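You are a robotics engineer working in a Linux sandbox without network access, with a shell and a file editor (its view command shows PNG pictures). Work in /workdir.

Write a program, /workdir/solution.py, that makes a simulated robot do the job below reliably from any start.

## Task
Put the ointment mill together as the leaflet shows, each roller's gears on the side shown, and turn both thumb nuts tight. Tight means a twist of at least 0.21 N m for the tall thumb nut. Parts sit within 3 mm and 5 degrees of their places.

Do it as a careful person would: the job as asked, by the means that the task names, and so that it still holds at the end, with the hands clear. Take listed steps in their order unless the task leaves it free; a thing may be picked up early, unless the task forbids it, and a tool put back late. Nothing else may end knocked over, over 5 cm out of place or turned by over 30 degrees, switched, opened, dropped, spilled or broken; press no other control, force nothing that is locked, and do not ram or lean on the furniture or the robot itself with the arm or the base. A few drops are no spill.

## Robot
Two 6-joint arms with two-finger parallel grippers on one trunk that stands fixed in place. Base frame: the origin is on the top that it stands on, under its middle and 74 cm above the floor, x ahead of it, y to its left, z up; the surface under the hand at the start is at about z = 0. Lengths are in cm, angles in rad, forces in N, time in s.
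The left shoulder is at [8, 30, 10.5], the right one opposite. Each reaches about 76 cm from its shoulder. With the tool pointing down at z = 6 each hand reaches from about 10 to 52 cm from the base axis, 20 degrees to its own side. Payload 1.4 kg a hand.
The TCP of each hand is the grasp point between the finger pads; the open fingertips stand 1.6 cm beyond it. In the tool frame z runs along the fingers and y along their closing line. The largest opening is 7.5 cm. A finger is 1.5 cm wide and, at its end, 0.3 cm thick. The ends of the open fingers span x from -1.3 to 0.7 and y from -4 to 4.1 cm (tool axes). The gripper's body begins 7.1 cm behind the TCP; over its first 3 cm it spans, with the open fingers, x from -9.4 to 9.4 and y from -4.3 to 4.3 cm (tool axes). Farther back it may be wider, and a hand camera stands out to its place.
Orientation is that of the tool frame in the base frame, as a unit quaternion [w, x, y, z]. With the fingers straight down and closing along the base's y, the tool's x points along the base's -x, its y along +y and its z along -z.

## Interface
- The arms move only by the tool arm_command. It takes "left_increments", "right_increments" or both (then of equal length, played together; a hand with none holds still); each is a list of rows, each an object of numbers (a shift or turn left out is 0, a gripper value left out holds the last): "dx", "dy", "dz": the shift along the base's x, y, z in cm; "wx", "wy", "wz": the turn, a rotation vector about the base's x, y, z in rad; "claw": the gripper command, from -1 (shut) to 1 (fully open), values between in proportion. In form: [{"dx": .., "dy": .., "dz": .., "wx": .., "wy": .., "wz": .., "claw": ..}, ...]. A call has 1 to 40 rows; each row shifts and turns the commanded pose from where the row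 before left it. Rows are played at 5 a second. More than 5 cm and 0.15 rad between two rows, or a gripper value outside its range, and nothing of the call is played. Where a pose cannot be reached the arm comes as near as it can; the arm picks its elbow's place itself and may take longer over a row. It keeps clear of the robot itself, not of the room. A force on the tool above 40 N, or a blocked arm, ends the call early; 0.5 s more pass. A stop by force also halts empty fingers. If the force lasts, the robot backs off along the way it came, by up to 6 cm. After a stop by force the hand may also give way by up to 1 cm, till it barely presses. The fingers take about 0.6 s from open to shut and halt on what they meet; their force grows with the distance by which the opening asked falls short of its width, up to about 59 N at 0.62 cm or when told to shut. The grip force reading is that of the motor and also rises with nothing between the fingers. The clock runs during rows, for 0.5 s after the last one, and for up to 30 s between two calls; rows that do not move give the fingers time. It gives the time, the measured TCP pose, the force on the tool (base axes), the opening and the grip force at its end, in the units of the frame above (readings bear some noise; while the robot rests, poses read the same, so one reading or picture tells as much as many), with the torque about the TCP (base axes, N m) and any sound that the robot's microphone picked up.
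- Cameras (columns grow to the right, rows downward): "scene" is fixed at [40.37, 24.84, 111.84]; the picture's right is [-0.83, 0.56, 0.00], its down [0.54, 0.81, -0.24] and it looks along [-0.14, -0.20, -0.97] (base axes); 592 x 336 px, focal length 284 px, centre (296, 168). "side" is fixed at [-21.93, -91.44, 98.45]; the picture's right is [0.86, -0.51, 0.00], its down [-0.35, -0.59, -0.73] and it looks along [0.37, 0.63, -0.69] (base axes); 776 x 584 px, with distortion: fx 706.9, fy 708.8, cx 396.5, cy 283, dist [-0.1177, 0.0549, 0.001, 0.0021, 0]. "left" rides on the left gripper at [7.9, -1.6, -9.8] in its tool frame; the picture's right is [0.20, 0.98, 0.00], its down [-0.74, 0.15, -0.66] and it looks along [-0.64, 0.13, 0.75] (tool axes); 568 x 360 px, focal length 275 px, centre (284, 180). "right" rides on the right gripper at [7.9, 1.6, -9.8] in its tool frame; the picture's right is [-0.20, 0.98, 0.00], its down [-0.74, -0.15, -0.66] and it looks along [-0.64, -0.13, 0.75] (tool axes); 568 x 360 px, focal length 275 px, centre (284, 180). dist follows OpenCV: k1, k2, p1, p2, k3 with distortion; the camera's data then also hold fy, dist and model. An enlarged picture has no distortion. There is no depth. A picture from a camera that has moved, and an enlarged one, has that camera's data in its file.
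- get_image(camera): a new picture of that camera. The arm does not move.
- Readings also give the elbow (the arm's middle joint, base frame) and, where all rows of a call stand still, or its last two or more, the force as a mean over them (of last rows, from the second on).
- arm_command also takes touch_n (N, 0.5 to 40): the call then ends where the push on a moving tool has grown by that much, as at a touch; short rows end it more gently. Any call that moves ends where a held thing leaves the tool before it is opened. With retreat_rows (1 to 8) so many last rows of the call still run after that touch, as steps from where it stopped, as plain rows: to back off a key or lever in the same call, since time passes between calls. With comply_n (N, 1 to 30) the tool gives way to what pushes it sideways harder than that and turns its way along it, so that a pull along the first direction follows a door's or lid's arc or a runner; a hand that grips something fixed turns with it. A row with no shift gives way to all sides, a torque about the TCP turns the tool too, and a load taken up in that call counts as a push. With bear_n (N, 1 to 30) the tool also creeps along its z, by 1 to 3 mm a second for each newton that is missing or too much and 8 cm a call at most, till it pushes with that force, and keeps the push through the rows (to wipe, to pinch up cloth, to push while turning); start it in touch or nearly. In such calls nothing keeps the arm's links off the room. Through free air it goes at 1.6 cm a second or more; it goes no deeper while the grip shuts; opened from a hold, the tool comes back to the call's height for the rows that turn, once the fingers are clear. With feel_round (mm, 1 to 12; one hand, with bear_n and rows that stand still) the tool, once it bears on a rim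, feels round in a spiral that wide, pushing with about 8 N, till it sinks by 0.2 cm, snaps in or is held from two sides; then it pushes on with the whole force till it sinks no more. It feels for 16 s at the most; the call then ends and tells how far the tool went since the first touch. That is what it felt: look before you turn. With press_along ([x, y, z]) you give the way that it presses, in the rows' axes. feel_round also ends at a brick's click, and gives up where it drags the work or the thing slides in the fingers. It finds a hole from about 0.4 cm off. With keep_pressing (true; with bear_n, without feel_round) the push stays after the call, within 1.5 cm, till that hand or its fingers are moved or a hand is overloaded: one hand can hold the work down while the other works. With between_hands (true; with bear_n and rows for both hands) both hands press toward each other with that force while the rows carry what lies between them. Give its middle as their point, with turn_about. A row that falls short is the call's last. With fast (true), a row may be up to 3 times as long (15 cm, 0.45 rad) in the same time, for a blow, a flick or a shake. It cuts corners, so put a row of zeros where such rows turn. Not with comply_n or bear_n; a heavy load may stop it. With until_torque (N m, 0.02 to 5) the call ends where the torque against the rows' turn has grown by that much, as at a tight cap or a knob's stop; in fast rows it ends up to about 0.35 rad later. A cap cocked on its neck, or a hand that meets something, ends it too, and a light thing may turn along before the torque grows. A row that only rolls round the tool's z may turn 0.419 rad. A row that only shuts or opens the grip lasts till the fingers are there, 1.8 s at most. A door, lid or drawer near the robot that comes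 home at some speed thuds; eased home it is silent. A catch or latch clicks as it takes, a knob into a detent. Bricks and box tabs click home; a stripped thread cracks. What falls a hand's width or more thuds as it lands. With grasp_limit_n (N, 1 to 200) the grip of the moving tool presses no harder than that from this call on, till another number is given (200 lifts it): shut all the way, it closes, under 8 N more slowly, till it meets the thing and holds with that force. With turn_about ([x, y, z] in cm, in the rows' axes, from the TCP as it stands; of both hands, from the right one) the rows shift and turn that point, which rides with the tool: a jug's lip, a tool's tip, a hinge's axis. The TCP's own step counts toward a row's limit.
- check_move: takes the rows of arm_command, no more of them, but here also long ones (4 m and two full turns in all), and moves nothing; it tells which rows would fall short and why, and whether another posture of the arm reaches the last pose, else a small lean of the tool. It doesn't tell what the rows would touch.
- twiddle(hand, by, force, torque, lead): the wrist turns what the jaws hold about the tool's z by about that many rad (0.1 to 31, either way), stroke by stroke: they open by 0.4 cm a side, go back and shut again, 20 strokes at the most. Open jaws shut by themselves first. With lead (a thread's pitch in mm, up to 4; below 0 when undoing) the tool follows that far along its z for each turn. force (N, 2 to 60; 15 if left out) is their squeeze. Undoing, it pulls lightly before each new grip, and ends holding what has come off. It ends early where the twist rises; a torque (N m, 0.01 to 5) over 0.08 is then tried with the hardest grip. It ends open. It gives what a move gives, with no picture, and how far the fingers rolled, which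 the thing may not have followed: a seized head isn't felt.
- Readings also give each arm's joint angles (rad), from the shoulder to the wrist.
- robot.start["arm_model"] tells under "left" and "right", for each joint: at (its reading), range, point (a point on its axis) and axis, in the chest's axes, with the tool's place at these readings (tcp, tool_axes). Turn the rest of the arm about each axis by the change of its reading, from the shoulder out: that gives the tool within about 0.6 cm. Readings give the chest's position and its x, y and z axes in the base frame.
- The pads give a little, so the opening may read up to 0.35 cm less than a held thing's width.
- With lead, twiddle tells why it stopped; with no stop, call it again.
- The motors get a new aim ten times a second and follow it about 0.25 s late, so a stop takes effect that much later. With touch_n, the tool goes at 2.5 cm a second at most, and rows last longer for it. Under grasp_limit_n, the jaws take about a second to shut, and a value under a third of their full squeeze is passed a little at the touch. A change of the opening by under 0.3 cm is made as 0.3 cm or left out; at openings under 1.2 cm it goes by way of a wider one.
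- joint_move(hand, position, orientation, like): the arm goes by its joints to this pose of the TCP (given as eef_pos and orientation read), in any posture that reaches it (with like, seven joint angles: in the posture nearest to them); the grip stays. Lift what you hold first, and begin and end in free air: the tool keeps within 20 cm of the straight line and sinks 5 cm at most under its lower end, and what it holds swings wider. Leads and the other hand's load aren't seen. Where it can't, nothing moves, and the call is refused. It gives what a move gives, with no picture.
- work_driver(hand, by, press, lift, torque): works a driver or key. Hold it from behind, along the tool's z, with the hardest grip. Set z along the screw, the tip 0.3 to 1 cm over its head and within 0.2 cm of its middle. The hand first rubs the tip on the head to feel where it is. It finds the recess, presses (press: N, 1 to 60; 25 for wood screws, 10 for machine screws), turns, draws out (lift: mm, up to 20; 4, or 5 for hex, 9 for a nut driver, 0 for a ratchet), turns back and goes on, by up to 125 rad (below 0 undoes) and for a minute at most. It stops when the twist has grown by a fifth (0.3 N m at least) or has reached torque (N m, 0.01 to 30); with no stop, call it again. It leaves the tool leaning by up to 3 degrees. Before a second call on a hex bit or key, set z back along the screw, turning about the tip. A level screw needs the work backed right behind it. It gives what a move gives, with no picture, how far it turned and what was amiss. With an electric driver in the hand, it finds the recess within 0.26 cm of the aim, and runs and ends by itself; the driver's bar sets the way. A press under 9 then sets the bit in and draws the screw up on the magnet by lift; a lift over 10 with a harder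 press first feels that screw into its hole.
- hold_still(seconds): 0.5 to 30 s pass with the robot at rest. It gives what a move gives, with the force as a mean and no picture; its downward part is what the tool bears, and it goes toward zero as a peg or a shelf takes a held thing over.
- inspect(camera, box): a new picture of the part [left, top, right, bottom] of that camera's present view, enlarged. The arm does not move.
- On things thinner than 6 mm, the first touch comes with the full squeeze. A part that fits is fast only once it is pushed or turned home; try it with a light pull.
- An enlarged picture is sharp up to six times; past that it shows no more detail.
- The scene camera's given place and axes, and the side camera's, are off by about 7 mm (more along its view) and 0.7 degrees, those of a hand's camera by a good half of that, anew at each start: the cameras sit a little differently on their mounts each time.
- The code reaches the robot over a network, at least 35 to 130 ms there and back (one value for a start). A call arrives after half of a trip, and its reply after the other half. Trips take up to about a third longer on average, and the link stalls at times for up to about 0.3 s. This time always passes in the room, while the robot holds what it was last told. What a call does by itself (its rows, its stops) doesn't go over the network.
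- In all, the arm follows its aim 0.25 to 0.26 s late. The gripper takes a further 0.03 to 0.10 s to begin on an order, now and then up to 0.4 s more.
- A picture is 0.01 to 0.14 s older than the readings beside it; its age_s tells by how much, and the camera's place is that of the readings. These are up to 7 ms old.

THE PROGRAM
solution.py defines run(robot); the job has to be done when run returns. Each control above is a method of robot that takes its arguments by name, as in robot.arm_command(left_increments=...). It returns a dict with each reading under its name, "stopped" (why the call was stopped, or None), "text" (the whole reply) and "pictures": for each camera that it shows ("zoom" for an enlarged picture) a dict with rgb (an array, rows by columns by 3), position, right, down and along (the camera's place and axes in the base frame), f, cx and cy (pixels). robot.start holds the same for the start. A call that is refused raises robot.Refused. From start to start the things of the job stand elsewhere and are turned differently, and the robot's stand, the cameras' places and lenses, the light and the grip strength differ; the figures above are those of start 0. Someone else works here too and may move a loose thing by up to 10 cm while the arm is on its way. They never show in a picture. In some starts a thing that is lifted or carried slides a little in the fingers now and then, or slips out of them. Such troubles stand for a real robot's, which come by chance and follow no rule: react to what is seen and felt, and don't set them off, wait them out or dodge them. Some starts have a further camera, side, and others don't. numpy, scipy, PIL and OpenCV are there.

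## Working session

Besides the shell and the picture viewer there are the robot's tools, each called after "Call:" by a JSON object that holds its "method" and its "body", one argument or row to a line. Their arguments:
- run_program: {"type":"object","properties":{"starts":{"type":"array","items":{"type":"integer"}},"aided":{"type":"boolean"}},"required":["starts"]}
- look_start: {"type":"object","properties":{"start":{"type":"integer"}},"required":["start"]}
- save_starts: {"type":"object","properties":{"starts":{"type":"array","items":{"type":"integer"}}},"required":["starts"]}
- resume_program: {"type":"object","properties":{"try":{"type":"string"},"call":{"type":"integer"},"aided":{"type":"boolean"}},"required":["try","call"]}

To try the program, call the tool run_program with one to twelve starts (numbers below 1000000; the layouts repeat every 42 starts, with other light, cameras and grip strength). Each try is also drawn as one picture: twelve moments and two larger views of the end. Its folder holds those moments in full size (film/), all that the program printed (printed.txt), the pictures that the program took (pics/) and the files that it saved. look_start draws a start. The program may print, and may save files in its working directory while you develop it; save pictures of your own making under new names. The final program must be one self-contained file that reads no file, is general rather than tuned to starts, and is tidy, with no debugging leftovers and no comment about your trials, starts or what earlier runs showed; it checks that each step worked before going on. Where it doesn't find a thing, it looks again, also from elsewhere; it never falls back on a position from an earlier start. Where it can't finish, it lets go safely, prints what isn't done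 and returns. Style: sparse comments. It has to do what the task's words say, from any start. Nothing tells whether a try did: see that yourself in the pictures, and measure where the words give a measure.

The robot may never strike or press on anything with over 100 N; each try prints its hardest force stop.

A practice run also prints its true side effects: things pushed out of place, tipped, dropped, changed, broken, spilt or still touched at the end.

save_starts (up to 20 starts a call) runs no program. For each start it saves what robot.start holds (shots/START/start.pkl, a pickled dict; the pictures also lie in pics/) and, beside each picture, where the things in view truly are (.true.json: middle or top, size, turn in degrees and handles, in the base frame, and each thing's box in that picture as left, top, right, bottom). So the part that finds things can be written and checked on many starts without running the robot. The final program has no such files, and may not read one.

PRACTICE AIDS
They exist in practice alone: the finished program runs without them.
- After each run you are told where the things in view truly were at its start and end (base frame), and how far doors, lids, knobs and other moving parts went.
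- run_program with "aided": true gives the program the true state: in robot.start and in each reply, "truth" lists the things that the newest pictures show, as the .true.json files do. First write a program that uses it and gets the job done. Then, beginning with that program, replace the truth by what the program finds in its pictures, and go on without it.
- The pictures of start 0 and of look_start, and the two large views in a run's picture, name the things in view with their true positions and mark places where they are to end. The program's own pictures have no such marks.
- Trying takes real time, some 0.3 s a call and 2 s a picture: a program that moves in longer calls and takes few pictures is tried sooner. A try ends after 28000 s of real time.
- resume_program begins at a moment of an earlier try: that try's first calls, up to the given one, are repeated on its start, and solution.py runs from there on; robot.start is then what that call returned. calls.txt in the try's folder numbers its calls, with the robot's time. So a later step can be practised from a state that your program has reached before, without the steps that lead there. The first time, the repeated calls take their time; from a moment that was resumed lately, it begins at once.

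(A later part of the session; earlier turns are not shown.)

```bash
cd /workdir && wc -l src/*.py && cat src/a_base.py src/b_geom.py src/c_parts.py
```

```text
   94 src/a_base.py
  119 src/b_geom.py
  144 src/c_parts.py
  262 src/d_view.py
  223 src/e_arm.py
  313 src/f_bench.py
  396 src/g_job.py
 1551 total
"""Assembles the ointment mill: pan, three rollers, two bars, hopper, two thumb nuts, chute."""
import collections
import contextlib
import functools
import itertools

import cv2
import numpy as np
from scipy.optimize import least_squares
from scipy.sparse.csgraph import dijkstra
from scipy.spatial import ConvexHull
from scipy.spatial.transform import Rotation

cv2.setNumThreads(1)
PI = np.pi
EX, EY, EZ = np.eye(3)
BOTH = (1, -1)
norm = np.linalg.norm
rng = np.random.default_rng(0)


class Trouble(Exception):
    """A step did not work."""


# ---------------------------------------------------------------- poses (4 x 4, or stacks of them)

def turn(axis, angle):
    i, j = (axis + 1) % 3, (axis + 2) % 3
    T = np.zeros(np.shape(angle) + (4, 4))
    T[..., axis, axis] = T[..., 3, 3] = 1
    T[..., i, i] = T[..., j, j] = np.cos(angle)
    T[..., j, i] = np.sin(angle)
    T[..., i, j] = -T[..., j, i]
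    return T


def rx(angle):
    return turn(0, angle)


def ry(angle):
    return turn(1, angle)


def rz(angle):
    return turn(2, angle)


def shift(x=0.0, y=0.0, z=0.0):
    T = np.zeros(np.broadcast(x, y, z).shape + (4, 4)) + np.eye(4)
    T[..., 0, 3], T[..., 1, 3], T[..., 2, 3] = x, y, z
    return T


def pose(R, p=(0, 0, 0)):
    T = shift(*p)
    T[:3, :3] = R
    return T


def inv(T):
    return np.linalg.inv(T)


def apply(T, P):
    P = np.asarray(P, float)
    return P @ T[..., :3, :3].swapaxes(-1, -2) + (T[..., :3, 3] if P.ndim == 1 else T[..., None, :3, 3])


def unit(v):
    v = np.asarray(v, float)
    return v / np.maximum(norm(v, axis=-1, keepdims=True), 1e-12)


def rotvec(T):
    return Rotation.from_matrix(T[..., :3, :3]).as_rotvec()


def nudge(d):
    """The pose given by a shift d[:3] and a rotation vector d[3:]."""
    return pose(cv2.Rodrigues(np.array(d[3:], float))[0], d[:3])


def gap(A, B):
    """The nudge, in the axes of A, that leads from A to B."""
    D = inv(A) @ B
    return np.concatenate([D[..., :3, 3], rotvec(D)], -1)


def about(point, T):
    return shift(*point) @ T @ shift(*-np.asarray(point))


# ---------------------------------------------------------------- solid models

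class Solid:
    """The convex hull of some points. The edges of a smooth one show only on its outline."""

    def __init__(self, corners, bevel=0.03, smooth=False):
        self.corners = np.array(corners, float)
        hull = ConvexHull(self.corners)
        self.planes = np.unique(hull.equations.round(6), axis=0)
        self.edges = []
        for i, others in enumerate(hull.neighbors):
            for j in others[others > i]:
                n1, n2 = hull.equations[[i, j], :3]
                if n1 @ n2 < 0.9999:
                    crease = n1 @ n2 < 0.8 and not smooth
                    self.edges.append((*self.corners[np.intersect1d(*hull.simplices[[i, j]])], n1, n2, bevel, crease))


def prism(polygon, axis, lo, hi, **options):
    """A polygon drawn out along an axis; its coordinates are the two axes that follow."""
    return Solid([np.roll((w, u, v), axis) for u, v in polygon for w in (lo, hi)], **options)


def box(x, y, z, **options):
    return Solid(list(itertools.product(x, y, z)), **options)


def circle(centre, radius, n):
    a = np.arange(n) * 2 * PI / n
    return np.c_[np.cos(a), np.sin(a)] * radius * (1 + 2.5 / n ** 2) + centre


def drum(centre, radius, axis, lo, hi, **options):
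    return prism(circle(centre, radius, 12 if radius < 0.8 else 28), axis, lo, hi, **options)


def rim(centre, radius, z):
    """The edges round the mouth of an upright hole."""
    ring = np.c_[circle(centre, radius, 14), np.full(14, z)]
    return [(a, b, EZ, EZ, 0.0, True) for a, b in zip(ring, np.roll(ring, -1, 0))]


class Model:
    """A union of solids, with points strewn along its edges."""

    def __init__(self, solids, extra=(), step=0.3):
        self.solids = solids
        planes = np.vstack([s.planes for s in solids]).astype(np.float32)
        self.normals, self.offsets = planes[:, :3].T.copy(), planes[:, 3]
        self.first = np.cumsum([0] + [len(s.planes) for s in solids[:-1]])
        self.corners = np.vstack([s.corners for s in solids])
        self.lo, self.hi = self.corners.min(0), self.corners.max(0)
        self.middle, self.radius = (self.lo + self.hi) / 2, norm(self.hi - self.lo) / 2
        rows = []
        for a, b, n1, n2, *style in [edge for s in solids for edge in s.edges] + list(extra):
            length = norm(b - a)
            n = max(1, round(length / step / max(1.0, (length / 3) ** 0.5)))
            rows += [np.r_[a + (b - a) * (i + 0.5) / n, (b - a) / length, n1, n2, style] for i in range(n)]
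        rows = np.array(rows)
        p, n1, n2 = rows[:, :3], rows[:, 6:9], rows[:, 9:12]
        dot = (n1 * n2).sum(1, keepdims=True)
        (under1, over1), (under2, over2) = ([self.depth(p + 0.04 * unit(a - dot * b) + lift * b) > 0
                                             for lift in (-0.004, 0.004)] for a, b in ((n1, n2), (n2, n1)))
        drawn_on = dot[:, 0] > 0.9999
        keep = drawn_on | ~((under1 & ~over1) | (under2 & ~over2) | (under1 & under2))
        self.p, self.t, self.n1, self.n2, self.bevel, crease = np.split(rows[keep], (3, 6, 9, 12, 13), axis=1)
        self.crease = crease[:, 0] > 0

    def depth(self, P):
        """How far points lie inside; outside it is below 0 by at most the distance."""
        return -np.maximum.reduceat(np.float32(P) @ self.normals + self.offsets, self.first, axis=1).min(1)

    def distance(self, P, reach):
        """How far points are from it; beyond the reach, from its bounding box."""
        d = norm(np.maximum(np.maximum(self.lo - P, P - self.hi), 0), axis=1)
        near = np.flatnonzero(d < reach)
        for i in np.array_split(near, 1 + len(near) // 4000):
            d[i] = np.maximum(np.where(d[i] > 0, d[i], -np.inf), -self.depth(P[i]))
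        return d

    def skin(self):
        grid = np.stack(np.meshgrid(*(np.arange(a + 0.1, b, 1.5) for a, b in zip(self.lo, self.hi))), -1).reshape(-1, 3)
        P = np.vstack([self.corners, self.p, grid[abs(self.depth(grid) - 0.5) < 0.5]])
        return P[np.unique((P / 0.7).round(), axis=0, return_index=True)[1]]

    def surface(self):
        faces = np.vstack([s.corners[ConvexHull(s.corners).simplices] for s in self.solids])
        areas = norm(np.cross(faces[:, 1] - faces[:, 0], faces[:, 2] - faces[:, 0]), axis=1)
        return (rng.choice(faces, 800, p=areas / areas.sum()) * rng.dirichlet((1, 1, 1), 800)[..., None]).sum(1)

    def hides(self, eye, P, grow=0.0):
        """Which of the points it covers, seen from the eye."""
        length = norm(eye - P, axis=1, keepdims=True)
        ray = (eye - P) / length
        hidden = np.zeros(len(P), bool)
        near = np.flatnonzero(norm(np.cross(ray, self.middle - P), axis=1) < self.radius + grow)
        rate = np.float32(ray[near]) @ self.normals
        rate[rate == 0] = 1e-9
        t = (np.float32(grow - 0.004) - self.offsets - np.float32(P[near]) @ self.normals) / rate
        enter = np.maximum.reduceat(np.where(rate < 0, t, -np.inf), self.first, axis=1)
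        leave = np.minimum.reduceat(np.where(rate > 0, t, np.inf), self.first, axis=1)
        hidden[near] = (np.maximum(enter, 0.12) < np.minimum(leave, length[near])).any(1)
        return hidden

    def outline(self, eye, every=1):
        """Points and directions of the edges that show from the eye."""
        view = eye - self.p
        f1, f2 = (view * self.n1).sum(1) > 0, (view * self.n2).sum(1) > 0
        i = np.flatnonzero((f1 != f2) | (f1 & self.crease))[::every]
        i = i[~self.hides(eye, self.p[i])]
        n1, n2, t = self.n1[i], self.n2[i], self.t[i]
        across = unit(np.cross(t, view[i]))
        sign = np.where((across * (n1 + n2)).sum(1, keepdims=True) < 0, -1, 1)
        out = np.where((f1 != f2)[i, None], across * sign, unit(n1 + n2))
        return self.p[i] + self.bevel[i] * (out - (n1 + n2) / (1 + (n1 * n2).sum(1, keepdims=True))), t * sign


# ---------------------------------------------------------------- the parts (cm; x, y as in the assembled mill)

SLOTS = (6.7, 2.5, -1.7)
STUD_X, STUD_Y, STUD_TOP = 4.6, 6.25, 14.3
FLOOR, WALL_TOP, AXLE = 3.0, 11.5, 8.5
TIP = 1.5
UPRIGHT = np.eye(4)[None]


def slotted(lo, hi, slots):
    """The spans that the slots leave standing."""
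    ends = sorted([lo, hi] + [slot + 0.55 * s for slot in slots for s in BOTH])
    return zip(ends[::2], ends[1::2])


def pin(centre, foot, top, taper, tip):
    return Solid([(*p, z) for radius, z in ((0.28, foot), (0.28, top - taper), (tip, top)) for p in circle(centre, radius, 12)], smooth=True)


def frame_model():
    solids = [box((-10.1, 10.1), (-8.48, 8.48), (0.5, FLOOR), bevel=0.3),
              box((-4.29, -4.04), (-5.45, 5.45), (FLOOR, 3.13)), box((8.6, 9.1), (-5.55, 5.55), (FLOOR, 4.15))]
    for s in BOTH:
        y, low, top = (5.55 * s, 6.95 * s), AXLE - 0.5, WALL_TOP
        solids += [pin((-7.35, 6.41 * s), FLOOR, 4.52, 0.3, 0.1), pin((STUD_X, STUD_Y * s), top, STUD_TOP + 0.03, 0.13, 0.19),
                   box((-4.1, 9.1), y, (FLOOR, low))]
        solids += [prism([(low, a), (low, b), (top - 0.3, b), (top, b - 0.3), (top, a + 0.3), (top - 0.3, a)],
                         1, *y, bevel=0.06) for a, b in slotted(-4.1, 9.1, SLOTS)]
    return Model(solids)


def rack_model():
    solids = [box((-7, 7), (-12.42, 12.42), (0, 0.3), bevel=0.1)]
    for s in BOTH:
        x = (5.86 * s, 6.66 * s)
        solids += [box(x, (-12.42, 7.28), (0.3, 3.4))]
        solids += [box(x, y, (3.4, 4.48)) for y in slotted(-12.42, 7.28, [T[1, 3] for T in CRADLES])]
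    return Model(solids)


def roller_model(*discs):
    end = max(8.28, *(x for _, x, _ in discs))
    return Model([drum((0, 0), 2.08, 0, -5.22, 5.22, bevel=0.25), drum((0, 0), 0.48, 0, -8.28, end)]
                 + [drum((0, 0), radius, 0, a, b, bevel=0.1) for radius, a, b in discs])


def pan_model():
    def ring(inset):
        return [(x * 5.35 + (0.65 - inset) * np.cos(a), y * 4.57 + (0.65 - inset) * np.sin(a))
                for k, (x, y) in enumerate(((1, 1), (-1, 1), (-1, -1), (1, -1))) for a in (k + np.arange(3) / 2) * PI / 2]
    outer, inner = ring(0), ring(0.2)
    return Model([prism([outer[i - 1], outer[i], inner[i], inner[i - 1]], 2, 0.05, 1.78, bevel=0.13, smooth=True) for i in range(12)]
                 + [prism(ring(0.15), 2, 0.12, 0.3, smooth=True)])


def bar_model():
    legs = [box((x - 0.49, x + 0.49), (-0.69, 0.69), (0, 2.41), bevel=0.06) for x in (-4.2, 0, 4.2)]
    return Model([box((-6.2, 6.2), (-0.71, 0.71), (2.41, 3.6), bevel=0.06)] + legs, rim((2.1, 0), 0.377, 3.6))


def hopper_model():
    solids, holes = [], []
    for s in BOTH:
        solids += [box((1.85 * s, 2.19 * s), (-4.79, 4.79), (0, 3.7)), box((-1.85, 1.85), (4.45 * s, 4.79 * s), (0, 3.7)),
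                   box((-1.2, 1.2), (4.79 * s, 7.4 * s), (2.0, 2.4))]
        holes += rim((0, STUD_Y * s), 0.397, 2.4)
    return Model(solids, holes)


def nut_model():
    return Model([drum((0, 0), 0.734, 2, 0, 1.58), drum((0, 0), 1.38, 2, 1.58, 2.89, bevel=0.08)], rim((0, 0), 0.33, 2.89))


def chute_model():
    solids, holes = [prism([(1.63, -2.64), (5.26, 2.92), (5.1, 3.02), (1.47, -2.54)], 1, -4.6, 4.6)], []
    for s in BOTH:
        solids += [prism([(0, -2.8), (0, 2.2), (6.3, 2.2), (6.56, 1.94), (6.56, -0.11), (3.57, -2.8)], 1, 4.6 * s, 5.2 * s,
                         bevel=0.08), box((-1.4, 0.6), (5.2 * s, 7.4 * s), (0, 0.75), bevel=0.06)]
        holes += rim((-0.4, 6.4 * s), 0.375, 0.75)
    return Model(solids, holes)


def fingers(opening, pieces=4):
    sections = ((1.46, -0.53, 0, 0.27), (-1.19, -2.86, 0.02, 0.75), (-3.7, -5.1, 0.3, 1.78), (-5.6, -9.4, 0.3, 2.5),
                (-7.1, -9.4, 0, 1.5))
    return [Solid([(x, s * (opening / 2 + y), z) for z, back, *faces in sections[i:i + 2] for x in (back, 0.58) for y in faces])
            for s in BOTH for i in range(pieces)]


@functools.lru_cache(None)
def hand_model(side, opening):
    """The whole hand, and the part of it that its own camera sees."""
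    seen = fingers(opening) + [box((-9.6, 0.7), (-4.3, 4.3), (-9.6, -7.1))]
    rod = [(x, y + a, z + b) for x, y, z in ((-1.5, 0, -12.3), (8, -1.7 * side, -11)) for a, b in circle((0, 0), 0.5, 4)]
    return Model(seen + [prism(circle((-4.4, 0), 3, 8), 2, -17, -9.6), Solid(rod),
                         box((7.4, 9.7), (-0.5 * side, -2.9 * side), (-11.7, -9.3))]), Model(seen)


def grips_at(points, across, pitches, bite):
    """Tool poses that close along `across`'s y, with the finger ends `bite` past each point, both ways round."""
    return [shift(*point) @ across @ rz(way) @ ry(PI + pitch) @ shift(z=bite - TIP)
            for point in points for way in HALVES for pitch in np.radians(pitches)]


class Kind:
    """A sort of thing: its shape and colour, its symmetries, how it may lie and how it may be held."""

    def __init__(self, name, model, colour, turns=UPRIGHT, rests=UPRIGHT, grips=(), width=0.0, slack=2.0, weight=0.3, painted=None):
        self.name, self.model, self.colour, self.width, self.slack, self.weight = name, model, colour, width, slack, weight
        self.turns, self.grips, self.painted = turns, np.array(grips), Model(painted) if painted else model
        self.rests = [shift(z=-apply(T, model.corners)[:, 2].min(initial=0)) @ T for T in rests]


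def roller(colour, slope, *discs):
    model = roller_model(*discs)
    return Kind(colour + " roller", model, colour, rx(ALL_ROUND), [ry(-slope)], width=4.15, slack=1.7, weight=4.6,
                painted=model.solids[2:], grips=grips_at([(0, 0, 0)], rz(0), range(-50, 11, 5), 0.6))


HALVES, ALL_ROUND, PITCHES = np.array([0, PI]), np.arange(48) * PI / 24, range(-50, 21, 10)
CRADLES = [shift(0, y, 3.9) for y in (-9.95, -2.45, 5.05)]
FRAME = Kind("frame", frame_model(), "blue")
LEAFLET = Kind("leaflet", Model([prism([(0, -9.65), (0, 9.65), (26.5, 4.6)], 1, -21, 21)]), "pale")
RACK = Kind("rack", rack_model(), "pale")
FULL_RACK = Kind("rack", Model(RACK.model.solids + [drum(T[1:3, 3], 2.08, 0, -5.22, 5.22, bevel=0.25) for T in CRADLES]), "pale")
RACK_BAY = Model([box((-7, 7), (-12.42, 7.28), (0, 4.48))])
RED = roller("red", 0.032, (2.62, -8.16, -7.24), (3.17, 8.87, 10.09))
YELLOW = roller("yellow", 0.043, (1.63, -8.16, -7.24), (2.62, 7.24, 8.16))
GREEN = roller("green", 0.0, (1.63, 7.24, 8.16))
ROLLERS = (RED, YELLOW, GREEN)
PAN = Kind("drip pan", pan_model(), "pale", rz(HALVES), width=0.33, slack=1.4, weight=0.8,
           painted=[box((-5.95, 5.95), (-5.15, 5.15), (1.6, 1.75))],
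           grips=grips_at([(-5.92, y, 1.2) for y in (-2.6, -1.3, 0, 1.3, 2.6)], rz(PI / 2), PITCHES, 0.5)
           + grips_at([(0, 5.14, 1.2)], rz(0), PITCHES, 0.5))
BAR = Kind("bearing bar", bar_model(), "yellow", width=1.4, weight=2.2,
           grips=grips_at([(x, 0, 3.1) for x in (0, -4.2, 4.2)], rz(0), PITCHES, 0.35))
HOPPER = Kind("hopper", hopper_model(), "pale", rz(HALVES), width=4.4, grips=grips_at([(0, 0, 2.4)], rz(PI / 2), PITCHES, 1.0))
NUT = Kind("thumb nut", nut_model(), "black", rz(ALL_ROUND), ry(HALVES / 2), width=2.75, slack=2.4,
           grips=grips_at([(0, 0, 2.35)], rz(0), PITCHES, 0.5)[:len(PITCHES)])
CHUTE = Kind("chute", chute_model(), "pale", width=0.6, slack=1.8,
             grips=grips_at([(0.2, 4.9 * s, 5.3) for s in BOTH], rz(0), PITCHES, 0.6))
LOOSE = (*ROLLERS, PAN, CHUTE, HOPPER, BAR, BAR, NUT, NUT)
```

```bash
cd /workdir && cat src/f_bench.py
```

```text
# ---------------------------------------------------------------- the bench: what is where, and ways round it

FIXTURES = Model([drum((0, 0), 6.5, 2, 0, 8), box((-12, 3.5), (-3.5, 3.5), (0, 60))]
                 + [solid for s in BOTH for solid in (box((2, 10), (19.5 * s, 40.5 * s), (0, 1)), drum((6, 30 * s), 5, 2, 0, 13))])
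KEEP_OUT = Model(FIXTURES.solids + [box((1.7, 10.3), (18.7 * s, 41.3 * s), (0, 6.3)) for s in BOTH])
WALL_X = 69.5
WORK_AREA = Model([box((7, 66), (-68, 68), (0, 1))])
LEVERS = np.array([40, 40, 35, 25, 20, 15])


class Thing:
    def __init__(self, kind, T):
        self.kind, self.model, self.T = kind, kind.model, T
        self.fitted = False


class Bench:
    def __init__(self, robot):
        self.robot = robot
        self.arms = [Arm(robot, "left", 1), Arm(robot, "right", -1)]
        self.things, self.known, self.frame, self.plan = [], [], None, None
        self.scene_shift = np.eye(4)
        self.table_colours = {}

    def standing(self, *ignored):
        held = [arm.load for arm in self.arms]
        return [thing for thing in self.things if thing not in held and thing not in ignored]

    def clearance(self, arm, q, opening=None, ignored=None, coarse=False):
        """The least room round the arm, for each row of joint angles. The coarse check also takes in the load."""
        hand = arm.hand[0] if opening is None else hand_model(arm.side, round(opening, 1))[0]
        points = hand.skin[::3 if coarse else 1]
        spare = np.minimum(0.07 * norm(points[:, ::2] - (0, 1.6), axis=1), 0.7)
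        if coarse and arm.load:
            load = apply(arm.hold, arm.load.model.skin[::2])
            points, spare = np.vstack([points, load]), np.r_[spare, np.zeros(len(load))]
        frames = arm.links(q)
        P = np.concatenate([apply(frames[3], points)] + [apply(T, link.skin[::12]) for link, T in zip(LINKS[1:], frames[1:])], 1)
        spare = np.r_[spare, np.zeros(P.shape[1] - len(spare))]
        room = np.minimum(P[..., 2], WALL_X - P[..., 0])
        upper = LINKS[0].distance(apply(inv(frames[0]), P[:, :len(points)]).reshape(-1, 3), 0).reshape(len(P), -1)
        room[:, :len(points)] = np.minimum(room[:, :len(points)], upper)
        P, room = P.reshape(-1, 3), room.ravel()
        other = self.arms[arm is self.arms[0]]
        obstacles = [(t.model, t.T, 0) for t in self.standing(ignored)] + [(KEEP_OUT, np.eye(4), 0)]
        for model, T, berth in obstacles + [(*part, 4) for part in other.body(other.q if coarse else other.stance())]:
            corners = apply(T, model.corners)
            near = np.flatnonzero(P[:, 2] < corners[:, 2].max() + 3 + berth)
            near = near[((P[near] > corners.min(0) - 3 - berth) & (P[near] < corners.max(0) + 3 + berth)).all(1)]
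            if len(near):
                room[near] = np.minimum(room[near], model.distance(apply(inv(T), P[near]), 3 + berth) - berth)
        return np.minimum((room.reshape(len(q), -1) - spare).min(1), 2.3)

    def route(self, arm, goal, berth=2.0):
        """Rows of joint angles that lead to the goal, clear of everything and well over the table."""
        ends = np.array([arm.q, goal])
        at_ends, tips = self.clearance(arm, ends, coarse=True), arm.fk(ends)[:, :3, 3]
        low = apply(arm.hold, arm.load.model.corners) if arm.load else np.array([(0, y, 1.6) for y in (-4, 4)])
        floors = apply(arm.fk(ends), low)[..., 2].min(1)

        def free(q):
            T = arm.fk(q)
            away = norm(T[:, None, :3, 3] - tips, axis=2)
            fine = (arm.reserve(q) > min(0, arm.reserve(ends).min()) - 0.01) & (T[:, 2, 3] < 48)
            fine &= apply(T, low)[..., 2].min(1) > np.minimum((floors - 0.3 + 0.5 * away).min(1), 8)
            if fine.any():
                fine[fine] = self.clearance(arm, q[fine], coarse=True) > np.minimum((at_ends - 0.25 + 0.1 * berth * away[fine]).min(1), berth)
            return fine

        def rows(corners):
            marks, stops = np.r_[0, np.cumsum(norm(np.diff(corners, axis=0) * LEVERS, axis=1))], [0.0]
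            while stops[-1] < marks[-1] or len(stops) < 2:
                stops.append(stops[-1] + min(3.2, 0.9 + 0.35 * min(stops[-1], marks[-1] - stops[-1])))
            return np.array([np.interp(stops[1:], marks, angles) for angles in corners.T]).T

        @functools.lru_cache(None)
        def snags(a, b):
            q = rows(nodes[[a, b]])
            return q[~free(q)]

        if free(rows(ends)).all():
            return rows(ends)
        nodes = ends[0] + rng.uniform(-0.25, 1.25, (700, 1)).clip(0, 1) * (goal - ends[0])
        nodes += rng.uniform(0.1, 1.3, (700, 1)) * rng.normal((0, -0.25, -0.3, 0, 0, 0), (0.2, 0.35, 0.35, 0.3, 0.25, 0.4), (700, 6))
        above = rng.normal(0, 1.5, (100, 3)) + rng.uniform(2, 16, (100, 1)) * EZ
        nodes[:100] = arm.reach(shift(*above.T) @ arm.fk(np.tile(ends, (50, 1))))
        nodes = np.vstack([ends, nodes[free(nodes)]])
        lengths = norm((nodes[:, None] - nodes) * LEVERS, axis=2) + 1e-6
        costs = lengths ** 1.15 + 2
        for _ in range(120):
            onward, chain = dijkstra(costs, indices=1, return_predecessors=True)[1], [0]
            while chain[-1] != 1:
                chain.append(onward[chain[-1]])
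            blocked = next((pair for pair in zip(chain, chain[1:]) if len(snags(*pair))), None)
            if not blocked:
                short = [0]
                while short[-1] != 1:
                    short.append(next(node for node in chain[::-1] if not len(snags(short[-1], node))))
                return rows(nodes[short])
            squares = (((nodes - snags(*blocked)[len(snags(*blocked)) // 2]) * LEVERS) ** 2).sum(1)
            along = (squares - squares[:, None]) / (2 * lengths) + lengths / 2
            costs += 40 * np.exp((along ** 2 - squares - (along - along.clip(0, lengths)) ** 2) / 30)
            costs[blocked[::-1]] = 1e6
        if berth < 0.8:
            raise Trouble(f"the {arm.name} arm finds no free way")
        return self.route(arm, goal, 0.6 * berth)

    def travel(self, arm, goal):
        other = self.arms[arm is self.arms[0]]
        self.stand(other)
        arm.follow(self.route(arm, goal))
        if abs(arm.q - goal).max() > 0.035:
            arm.jump(goal)

    def stand(self, arm, stance=0):
        goal = arm.stance(stance)
        if abs(goal - arm.q).max() > 0.1:
            arm.correction = np.eye(4)
            arm.follow(self.route(arm, goal))
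            arm.jump(goal)

    # ------------------------------------------------------------ looking from above

    def photograph(self, plan):
        """Adds to the plan what the scene camera now sees of the table and the plan still lacks."""
        picture = self.robot.start["pictures"]["scene"]
        whole = View(picture["rgb"], self.scene_shift @ camera_pose(picture), picture["f"], (picture["cx"], picture["cy"]))
        plan = plan or Plan(whole.eye)
        wanted = ~plan.seen & ~plan.shade([(FIXTURES, np.eye(4))] + [part for arm in self.arms for part in arm.body(arm.q)], 9)
        ground = plan.ground(np.argwhere(wanted[::8, ::8])[:, ::-1] * 8.0)
        uv = whole.project(ground[(ground[:, 0] > 5) & (ground[:, 0] < 73) & (abs(ground[:, 1]) < 75)])
        uv = uv[((uv > 1) & (uv < whole.size - 1)).all(1)]
        tile = whole.size / max(1.0, plan.f / whole.f)
        for centre in np.unique(uv // (tile - 2), axis=0) * (tile - 2) + tile / 2 - 1:
            corner = np.clip(centre - tile / 2, 0, whole.size - tile - 0.01)
            zoom = self.robot.inspect(camera="scene", box=np.r_[corner, corner + tile].clip(0).tolist())["pictures"]["zoom"]
            plan.paste(View(zoom["rgb"], whole.camera, zoom["f"], (zoom["cx"], zoom["cy"])), wanted)
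        middle = np.s_[100:500:4, 250:950:4]
        plan.table_colour = np.median(plan.rgb[middle][plan.seen[middle]], axis=0)
        return plan

    def identify(self, plan):
        """Finds all that stands on the table, and gives the kinds that are missing."""
        self.things = list(self.known)
        fitted = [thing for thing in self.known if thing.fitted]
        for stand in (thing for thing in self.known if thing.kind in (FRAME, RACK)):
            T = plan.refit(stand.model, stand.T, 5, [(t.model, t.T, 0) for t in fitted]).T
            if norm(apply(T - stand.T, stand.model.corners), axis=1).max() > 1:
                for thing in fitted * (stand is self.frame) + [stand]:
                    thing.T = T @ inv(stand.T) @ thing.T
        missing = [FRAME, LEAFLET, RACK, *LOOSE]
        for thing in self.things:
            missing.remove(thing.kind)
        for kind in list(missing):
            covers = [(t.model, t.T, 0) for t in self.things]
            T = self.in_rack(plan, kind) if kind in ROLLERS else None
            if T is None:
                taken = [(RACK_BAY if kind is NUT and t.kind is RACK else t.model, t.T) for t in self.things]
                T = plan.find(FULL_RACK if kind is RACK else kind, plan.shade(taken, 3), covers)
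            if T is not None:
                on_rack = any(model is RACK.model and model.depth(apply(inv(at) @ T, [0.15 * EZ]))[0] > 0 for model, at, _ in covers)
                self.things.append(Thing(kind, shift(z=0.45 * on_rack) @ T))
                missing.remove(kind)
        self.frame = next((t for t in self.things if t.kind is FRAME), None)
        strange = ~grown(plan.colours["bare"] | plan.shade([(t.model, t.T) for t in self.things], 8) | ~plan.seen | ~plan.table, 8)
        for contour in cv2.findContours(np.uint8(strange), cv2.RETR_EXTERNAL, cv2.CHAIN_APPROX_SIMPLE)[0]:
            centre, size, angle = cv2.minAreaRect(np.float32(plan.ground(contour[:, 0])[:, :2]))
            x, y = np.array(size) / 2 + 1
            if max(x, y) < 12:
                lump = Model([box((-x, x), (-y, y), (0, min(14, 2.5 * min(x, y))))])
                self.things.append(Thing(Kind("other thing", lump, None), shift(*centre) @ rz(np.radians(angle))))
        return missing

    def in_rack(self, plan, kind):
        places = [t.T @ cradle @ rz(way) for t in self.things if t.kind is RACK for cradle in CRADLES for way in HALVES]
        shares = [max(plan.painted(kind, T @ shift(x)) for x in (-0.6, -0.3, 0, 0.3, 0.6)) for T in places]
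        return places[np.argmax(shares)] if places and max(shares) > 0.62 else None

    def survey(self, thorough):
        """Looks the table over, moving the arms to uncover what they hide."""
        plan, stances = None, (0, 0)
        for _ in range(4):
            for arm, stance in zip(self.arms, stances):
                self.stand(arm, stance)
            self.plan = plan = self.photograph(plan)
            missing = self.identify(plan)
            hidden = plan.silhouette(WORK_AREA, np.eye(4)) & ~plan.seen & ~plan.shade([(FIXTURES, np.eye(4))], 9)
            shades = [[hidden & plan.shade(arm.body(arm.stance(i)), 9) for i in range(len(STANCES))] for arm in self.arms]
            before, stances = stances, tuple(np.sum(shades, axis=(2, 3)).argmin(1))
            gain = (hidden & ~shades[0][stances[0]] & ~shades[1][stances[1]]).sum() * Plan.CELL ** 2
            if stances == before or gain < (1 if missing else 15) or not (missing or thorough):
                return

    # ------------------------------------------------------------ looking from the hands

    def look(self, arm):
        arm.rest()
        picture = self.robot.get_image(camera=arm.name)["pictures"][arm.name]
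        view = View(picture["rgb"], arm.tool @ arm.mount, picture["f"], (picture["cx"], picture["cy"]))
        view.fingers = view.silhouette(arm.hand[1], arm.tool)
        ground = view.ground(np.stack(np.meshgrid(*(np.arange(8.0, n, 16) for n in view.size)), -1).reshape(-1, 2))
        ground = ground[self.plan.shows(ground) & self.plan.at(self.plan.colours["bare"], self.plan.project(ground))]
        ground = ground[view.shows(ground, self.covers(arm))]
        if len(ground) > 15:
            self.table_colours[arm] = np.median(view.at(view.rgb, view.project(ground)), axis=0)
        view.table_colour = self.table_colours.get(arm, self.plan.table_colour)
        return view

    def covers(self, arm, *ignored):
        near = [t for t in self.standing(*ignored) if norm(t.T[:2, 3] - arm.tool[:2, 3]) < 30 and t.kind.colour]
        load = [(arm.load.model, arm.tool @ arm.hold, 0.15)] if arm.load and arm.load not in ignored else []
        return [(arm.hand[1], arm.tool, 0.2)] + load + [(t.model, t.T, 0.0) for t in near]

    def viewpoints(self, arm, target, near, far):
        """Joint angles at which the hand's camera has the target clear of the fingers."""
        def some(lo, hi):
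            return rng.uniform(lo, hi, 3000)

        camera = (shift(*target) @ rz(some(-PI, PI)) @ rx(PI + some(0, 0.8)) @ shift(z=-some(near, far))
                  @ rz(some(-PI, PI)) @ ry(some(-0.2, 0.2)) @ rx(-0.27))
        q = arm.ik(camera @ inv(arm.mount))
        q = q[(arm.reserve(q) > 0.08) & (abs(q[:, 4]) < 0.9) & (q[:, 3] > -0.3)][:120]
        return q[self.clearance(arm, q, coarse=True) > 2] if len(q) else q

    def calibrate(self):
        """Finds the joints' offsets, the cameras' seats and the frame's place from views of the frame."""
        start, middle = self.frame.T, shift(*FRAME.model.middle)
        mounts, sights, tips = [arm.mount for arm in self.arms], [], []
        spread = np.r_[1.5, 1.5, 0.015, 2 * ([0.02] * 3 + [0.05] * 3 + [0.3] * 3 + [0.006] * 3)]

        def misfit(x):
            self.frame.T = start @ shift(x[0], x[1]) @ rz(x[2])
            for arm, mount, own in zip(self.arms, mounts, x[3:].reshape(2, 12)):
                arm.offset, arm.mount = own[:6], mount @ nudge(own[6:])
            gaps = [gap(self.frame.T @ middle, arm.fk(read + arm.offset) @ arm.mount @ seen @ middle) for arm, read, seen in sights]
            gaps += [gap(np.eye(4), arm.mount @ seen) * ([3] * 3 + [0.2] * 3) for arm, seen in tips]
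            return np.r_[x / spread / 3, (np.array(gaps) / ([0.25] * 3 + [0.012] * 3)).ravel()]

        def solve():
            misfit(least_squares(misfit, np.zeros(27), x_scale=spread, loss="soft_l1").x)

        for arm in self.arms:
            self.stand(self.arms[arm is self.arms[0]])
            places = self.viewpoints(arm, apply(start, (0, 0, 5)), 20, 36)
            lowest = apply(arm.fk(places), arm.hand[0].corners)[..., 2].min(1)
            visited, brightest = [], 0
            for _ in range(11):
                novelty = norm((places[:, None] - visited) * (2, 2, 2, 1.5, 1.5, 0.6), axis=2).min(1) if visited else lowest
                best = np.argmax(novelty * (lowest > (18 if len(visited) > 1 else 20)))
                self.travel(arm, places[best])
                lowest[best] = 0
                view, covers = self.look(arm), self.covers(arm, self.frame)
                loose = 1.0 if len(visited) < 2 else 0.3
                guess = view.search(FRAME.model, self.frame.T @ rz(np.linspace(-0.12, 0.12, 5) * loose), 6 * loose, covers)[0]
                T, share, _ = view.fit(FRAME.model, guess, [2] * 3 + [0.08] * 3, covers, reaches=(14, 12, 10, 7, 5, 4, 3, 3))
                if share > 0.48:
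                    visited.append(arm.q)
                    sights.append((arm, arm.read, inv(view.camera) @ T))
                    solve()
                brightest = np.maximum(brightest, view.rgb)
                if len(visited) == 6:
                    break
            if len(visited) < 4:
                raise Trouble(f"the {arm.name} hand's camera does not make out the frame")
            view, ends = View(brightest, arm.mount, view.f, view.centre), Model(fingers(arm.opening, 2), step=0.08)
            T, share, _ = view.fit(ends, np.eye(4), [0.5] * 3 + [0.004] * 3, start=view.search(ends, [np.eye(4)], 0.8)[0])
            if share > 0.25:
                tips.append((arm, inv(arm.mount) @ T))
                solve()
        self.scene_shift = shift(*self.frame.T[:2, 3] - start[:2, 3])
        for thing in self.standing(self.frame):
            thing.T = self.scene_shift @ thing.T
        self.known = [thing for thing in self.things if thing.kind in (FRAME, LEAFLET, RACK)]

    def locate(self, arm, thing, reach):
        """Measures where a thing stands, near where it was last seen. Tells whether it stands much as was thought."""
        view, covers, kind, before = self.look(arm), self.covers(arm, thing), thing.kind, thing.T

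        def evidence(match):
            return (match.share - 0.4) * match.count + 0.5 * (view.paint(kind, match.T, covers) - 0.4).sum() * (kind in ROLLERS)

        found = view.seek(kind, before, reach, covers)
        if kind is BAR and reach > 2 and view.hole(found.T @ rz(PI), covers) > view.hole(found.T, covers):
            found = found._replace(T=found.T @ rz(PI))
        if kind in (CHUTE, *ROLLERS) and reach > 2:
            found = max(found, view.seek(kind, before @ rz(PI), reach, covers), key=evidence)
        if found.share < (0.5 if view.painted(kind, found.T, covers) > 0.35 else 0.68):
            raise Trouble(f"the {kind.name} is not where it was seen")
        thing.T = found.T
        return norm(apply(found.T - before, kind.model.corners), axis=1).max() < 3

    def inspect_load(self, arm, view):
        """Measures how the load sits in the fingers, and tells whether it was made out."""
        model, covers, prior = arm.load.model, self.covers(arm, arm.load), arm.tool @ arm.hold
        if not arm.holds(arm.load.kind):
            raise Trouble(f"the {arm.load.kind.name} slipped from the fingers")
        pads = arm.tool @ shift(z=1)
        steady = view.fit(model, prior, (0.06, 0.04, 0.06, 0.01, 0.03, 0.01), covers, prior, pads, (5, 4, 3, 3))
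        slip, rounds = (1.0, 6) if steady.share > 0.58 else (2.2, 40)
        spread = (0.5 * slip, 0.1, 0.5 * slip, 0.03, 0.12 * slip, 0.03)
        guesses = view.search(model, pads @ ry(np.arange(-0.2 * slip, 0.21 * slip, 0.1)) @ inv(pads) @ prior, slip, covers)[:3]
        slid = view.best_fit(model, prior, spread, covers, [prior, *guesses], pads, rounds, 0.35 * slip, arm.load.kind)
        found = slid if slid.share > max(steady.share + 0.07, 0.45) and slid.count > 0.7 * steady.count else steady
        if found.share > 0.4:
            arm.hold = inv(arm.tool) @ found.T
        return found.share > 0.4 or found.count < 40

    def anchor(self, arm, view):
        """Corrects the arm's place by where its camera sees the frame."""
        found = view.best_fit(FRAME.model, self.frame.T, [0.4] * 3 + [0.012] * 3, self.covers(arm, self.frame), [self.frame.T])
        if found.share > 0.45 and found.count > 50:
            correction = self.frame.T @ inv(found.T)
            arm.correction, view.camera = correction @ arm.correction, correction @ view.camera
```

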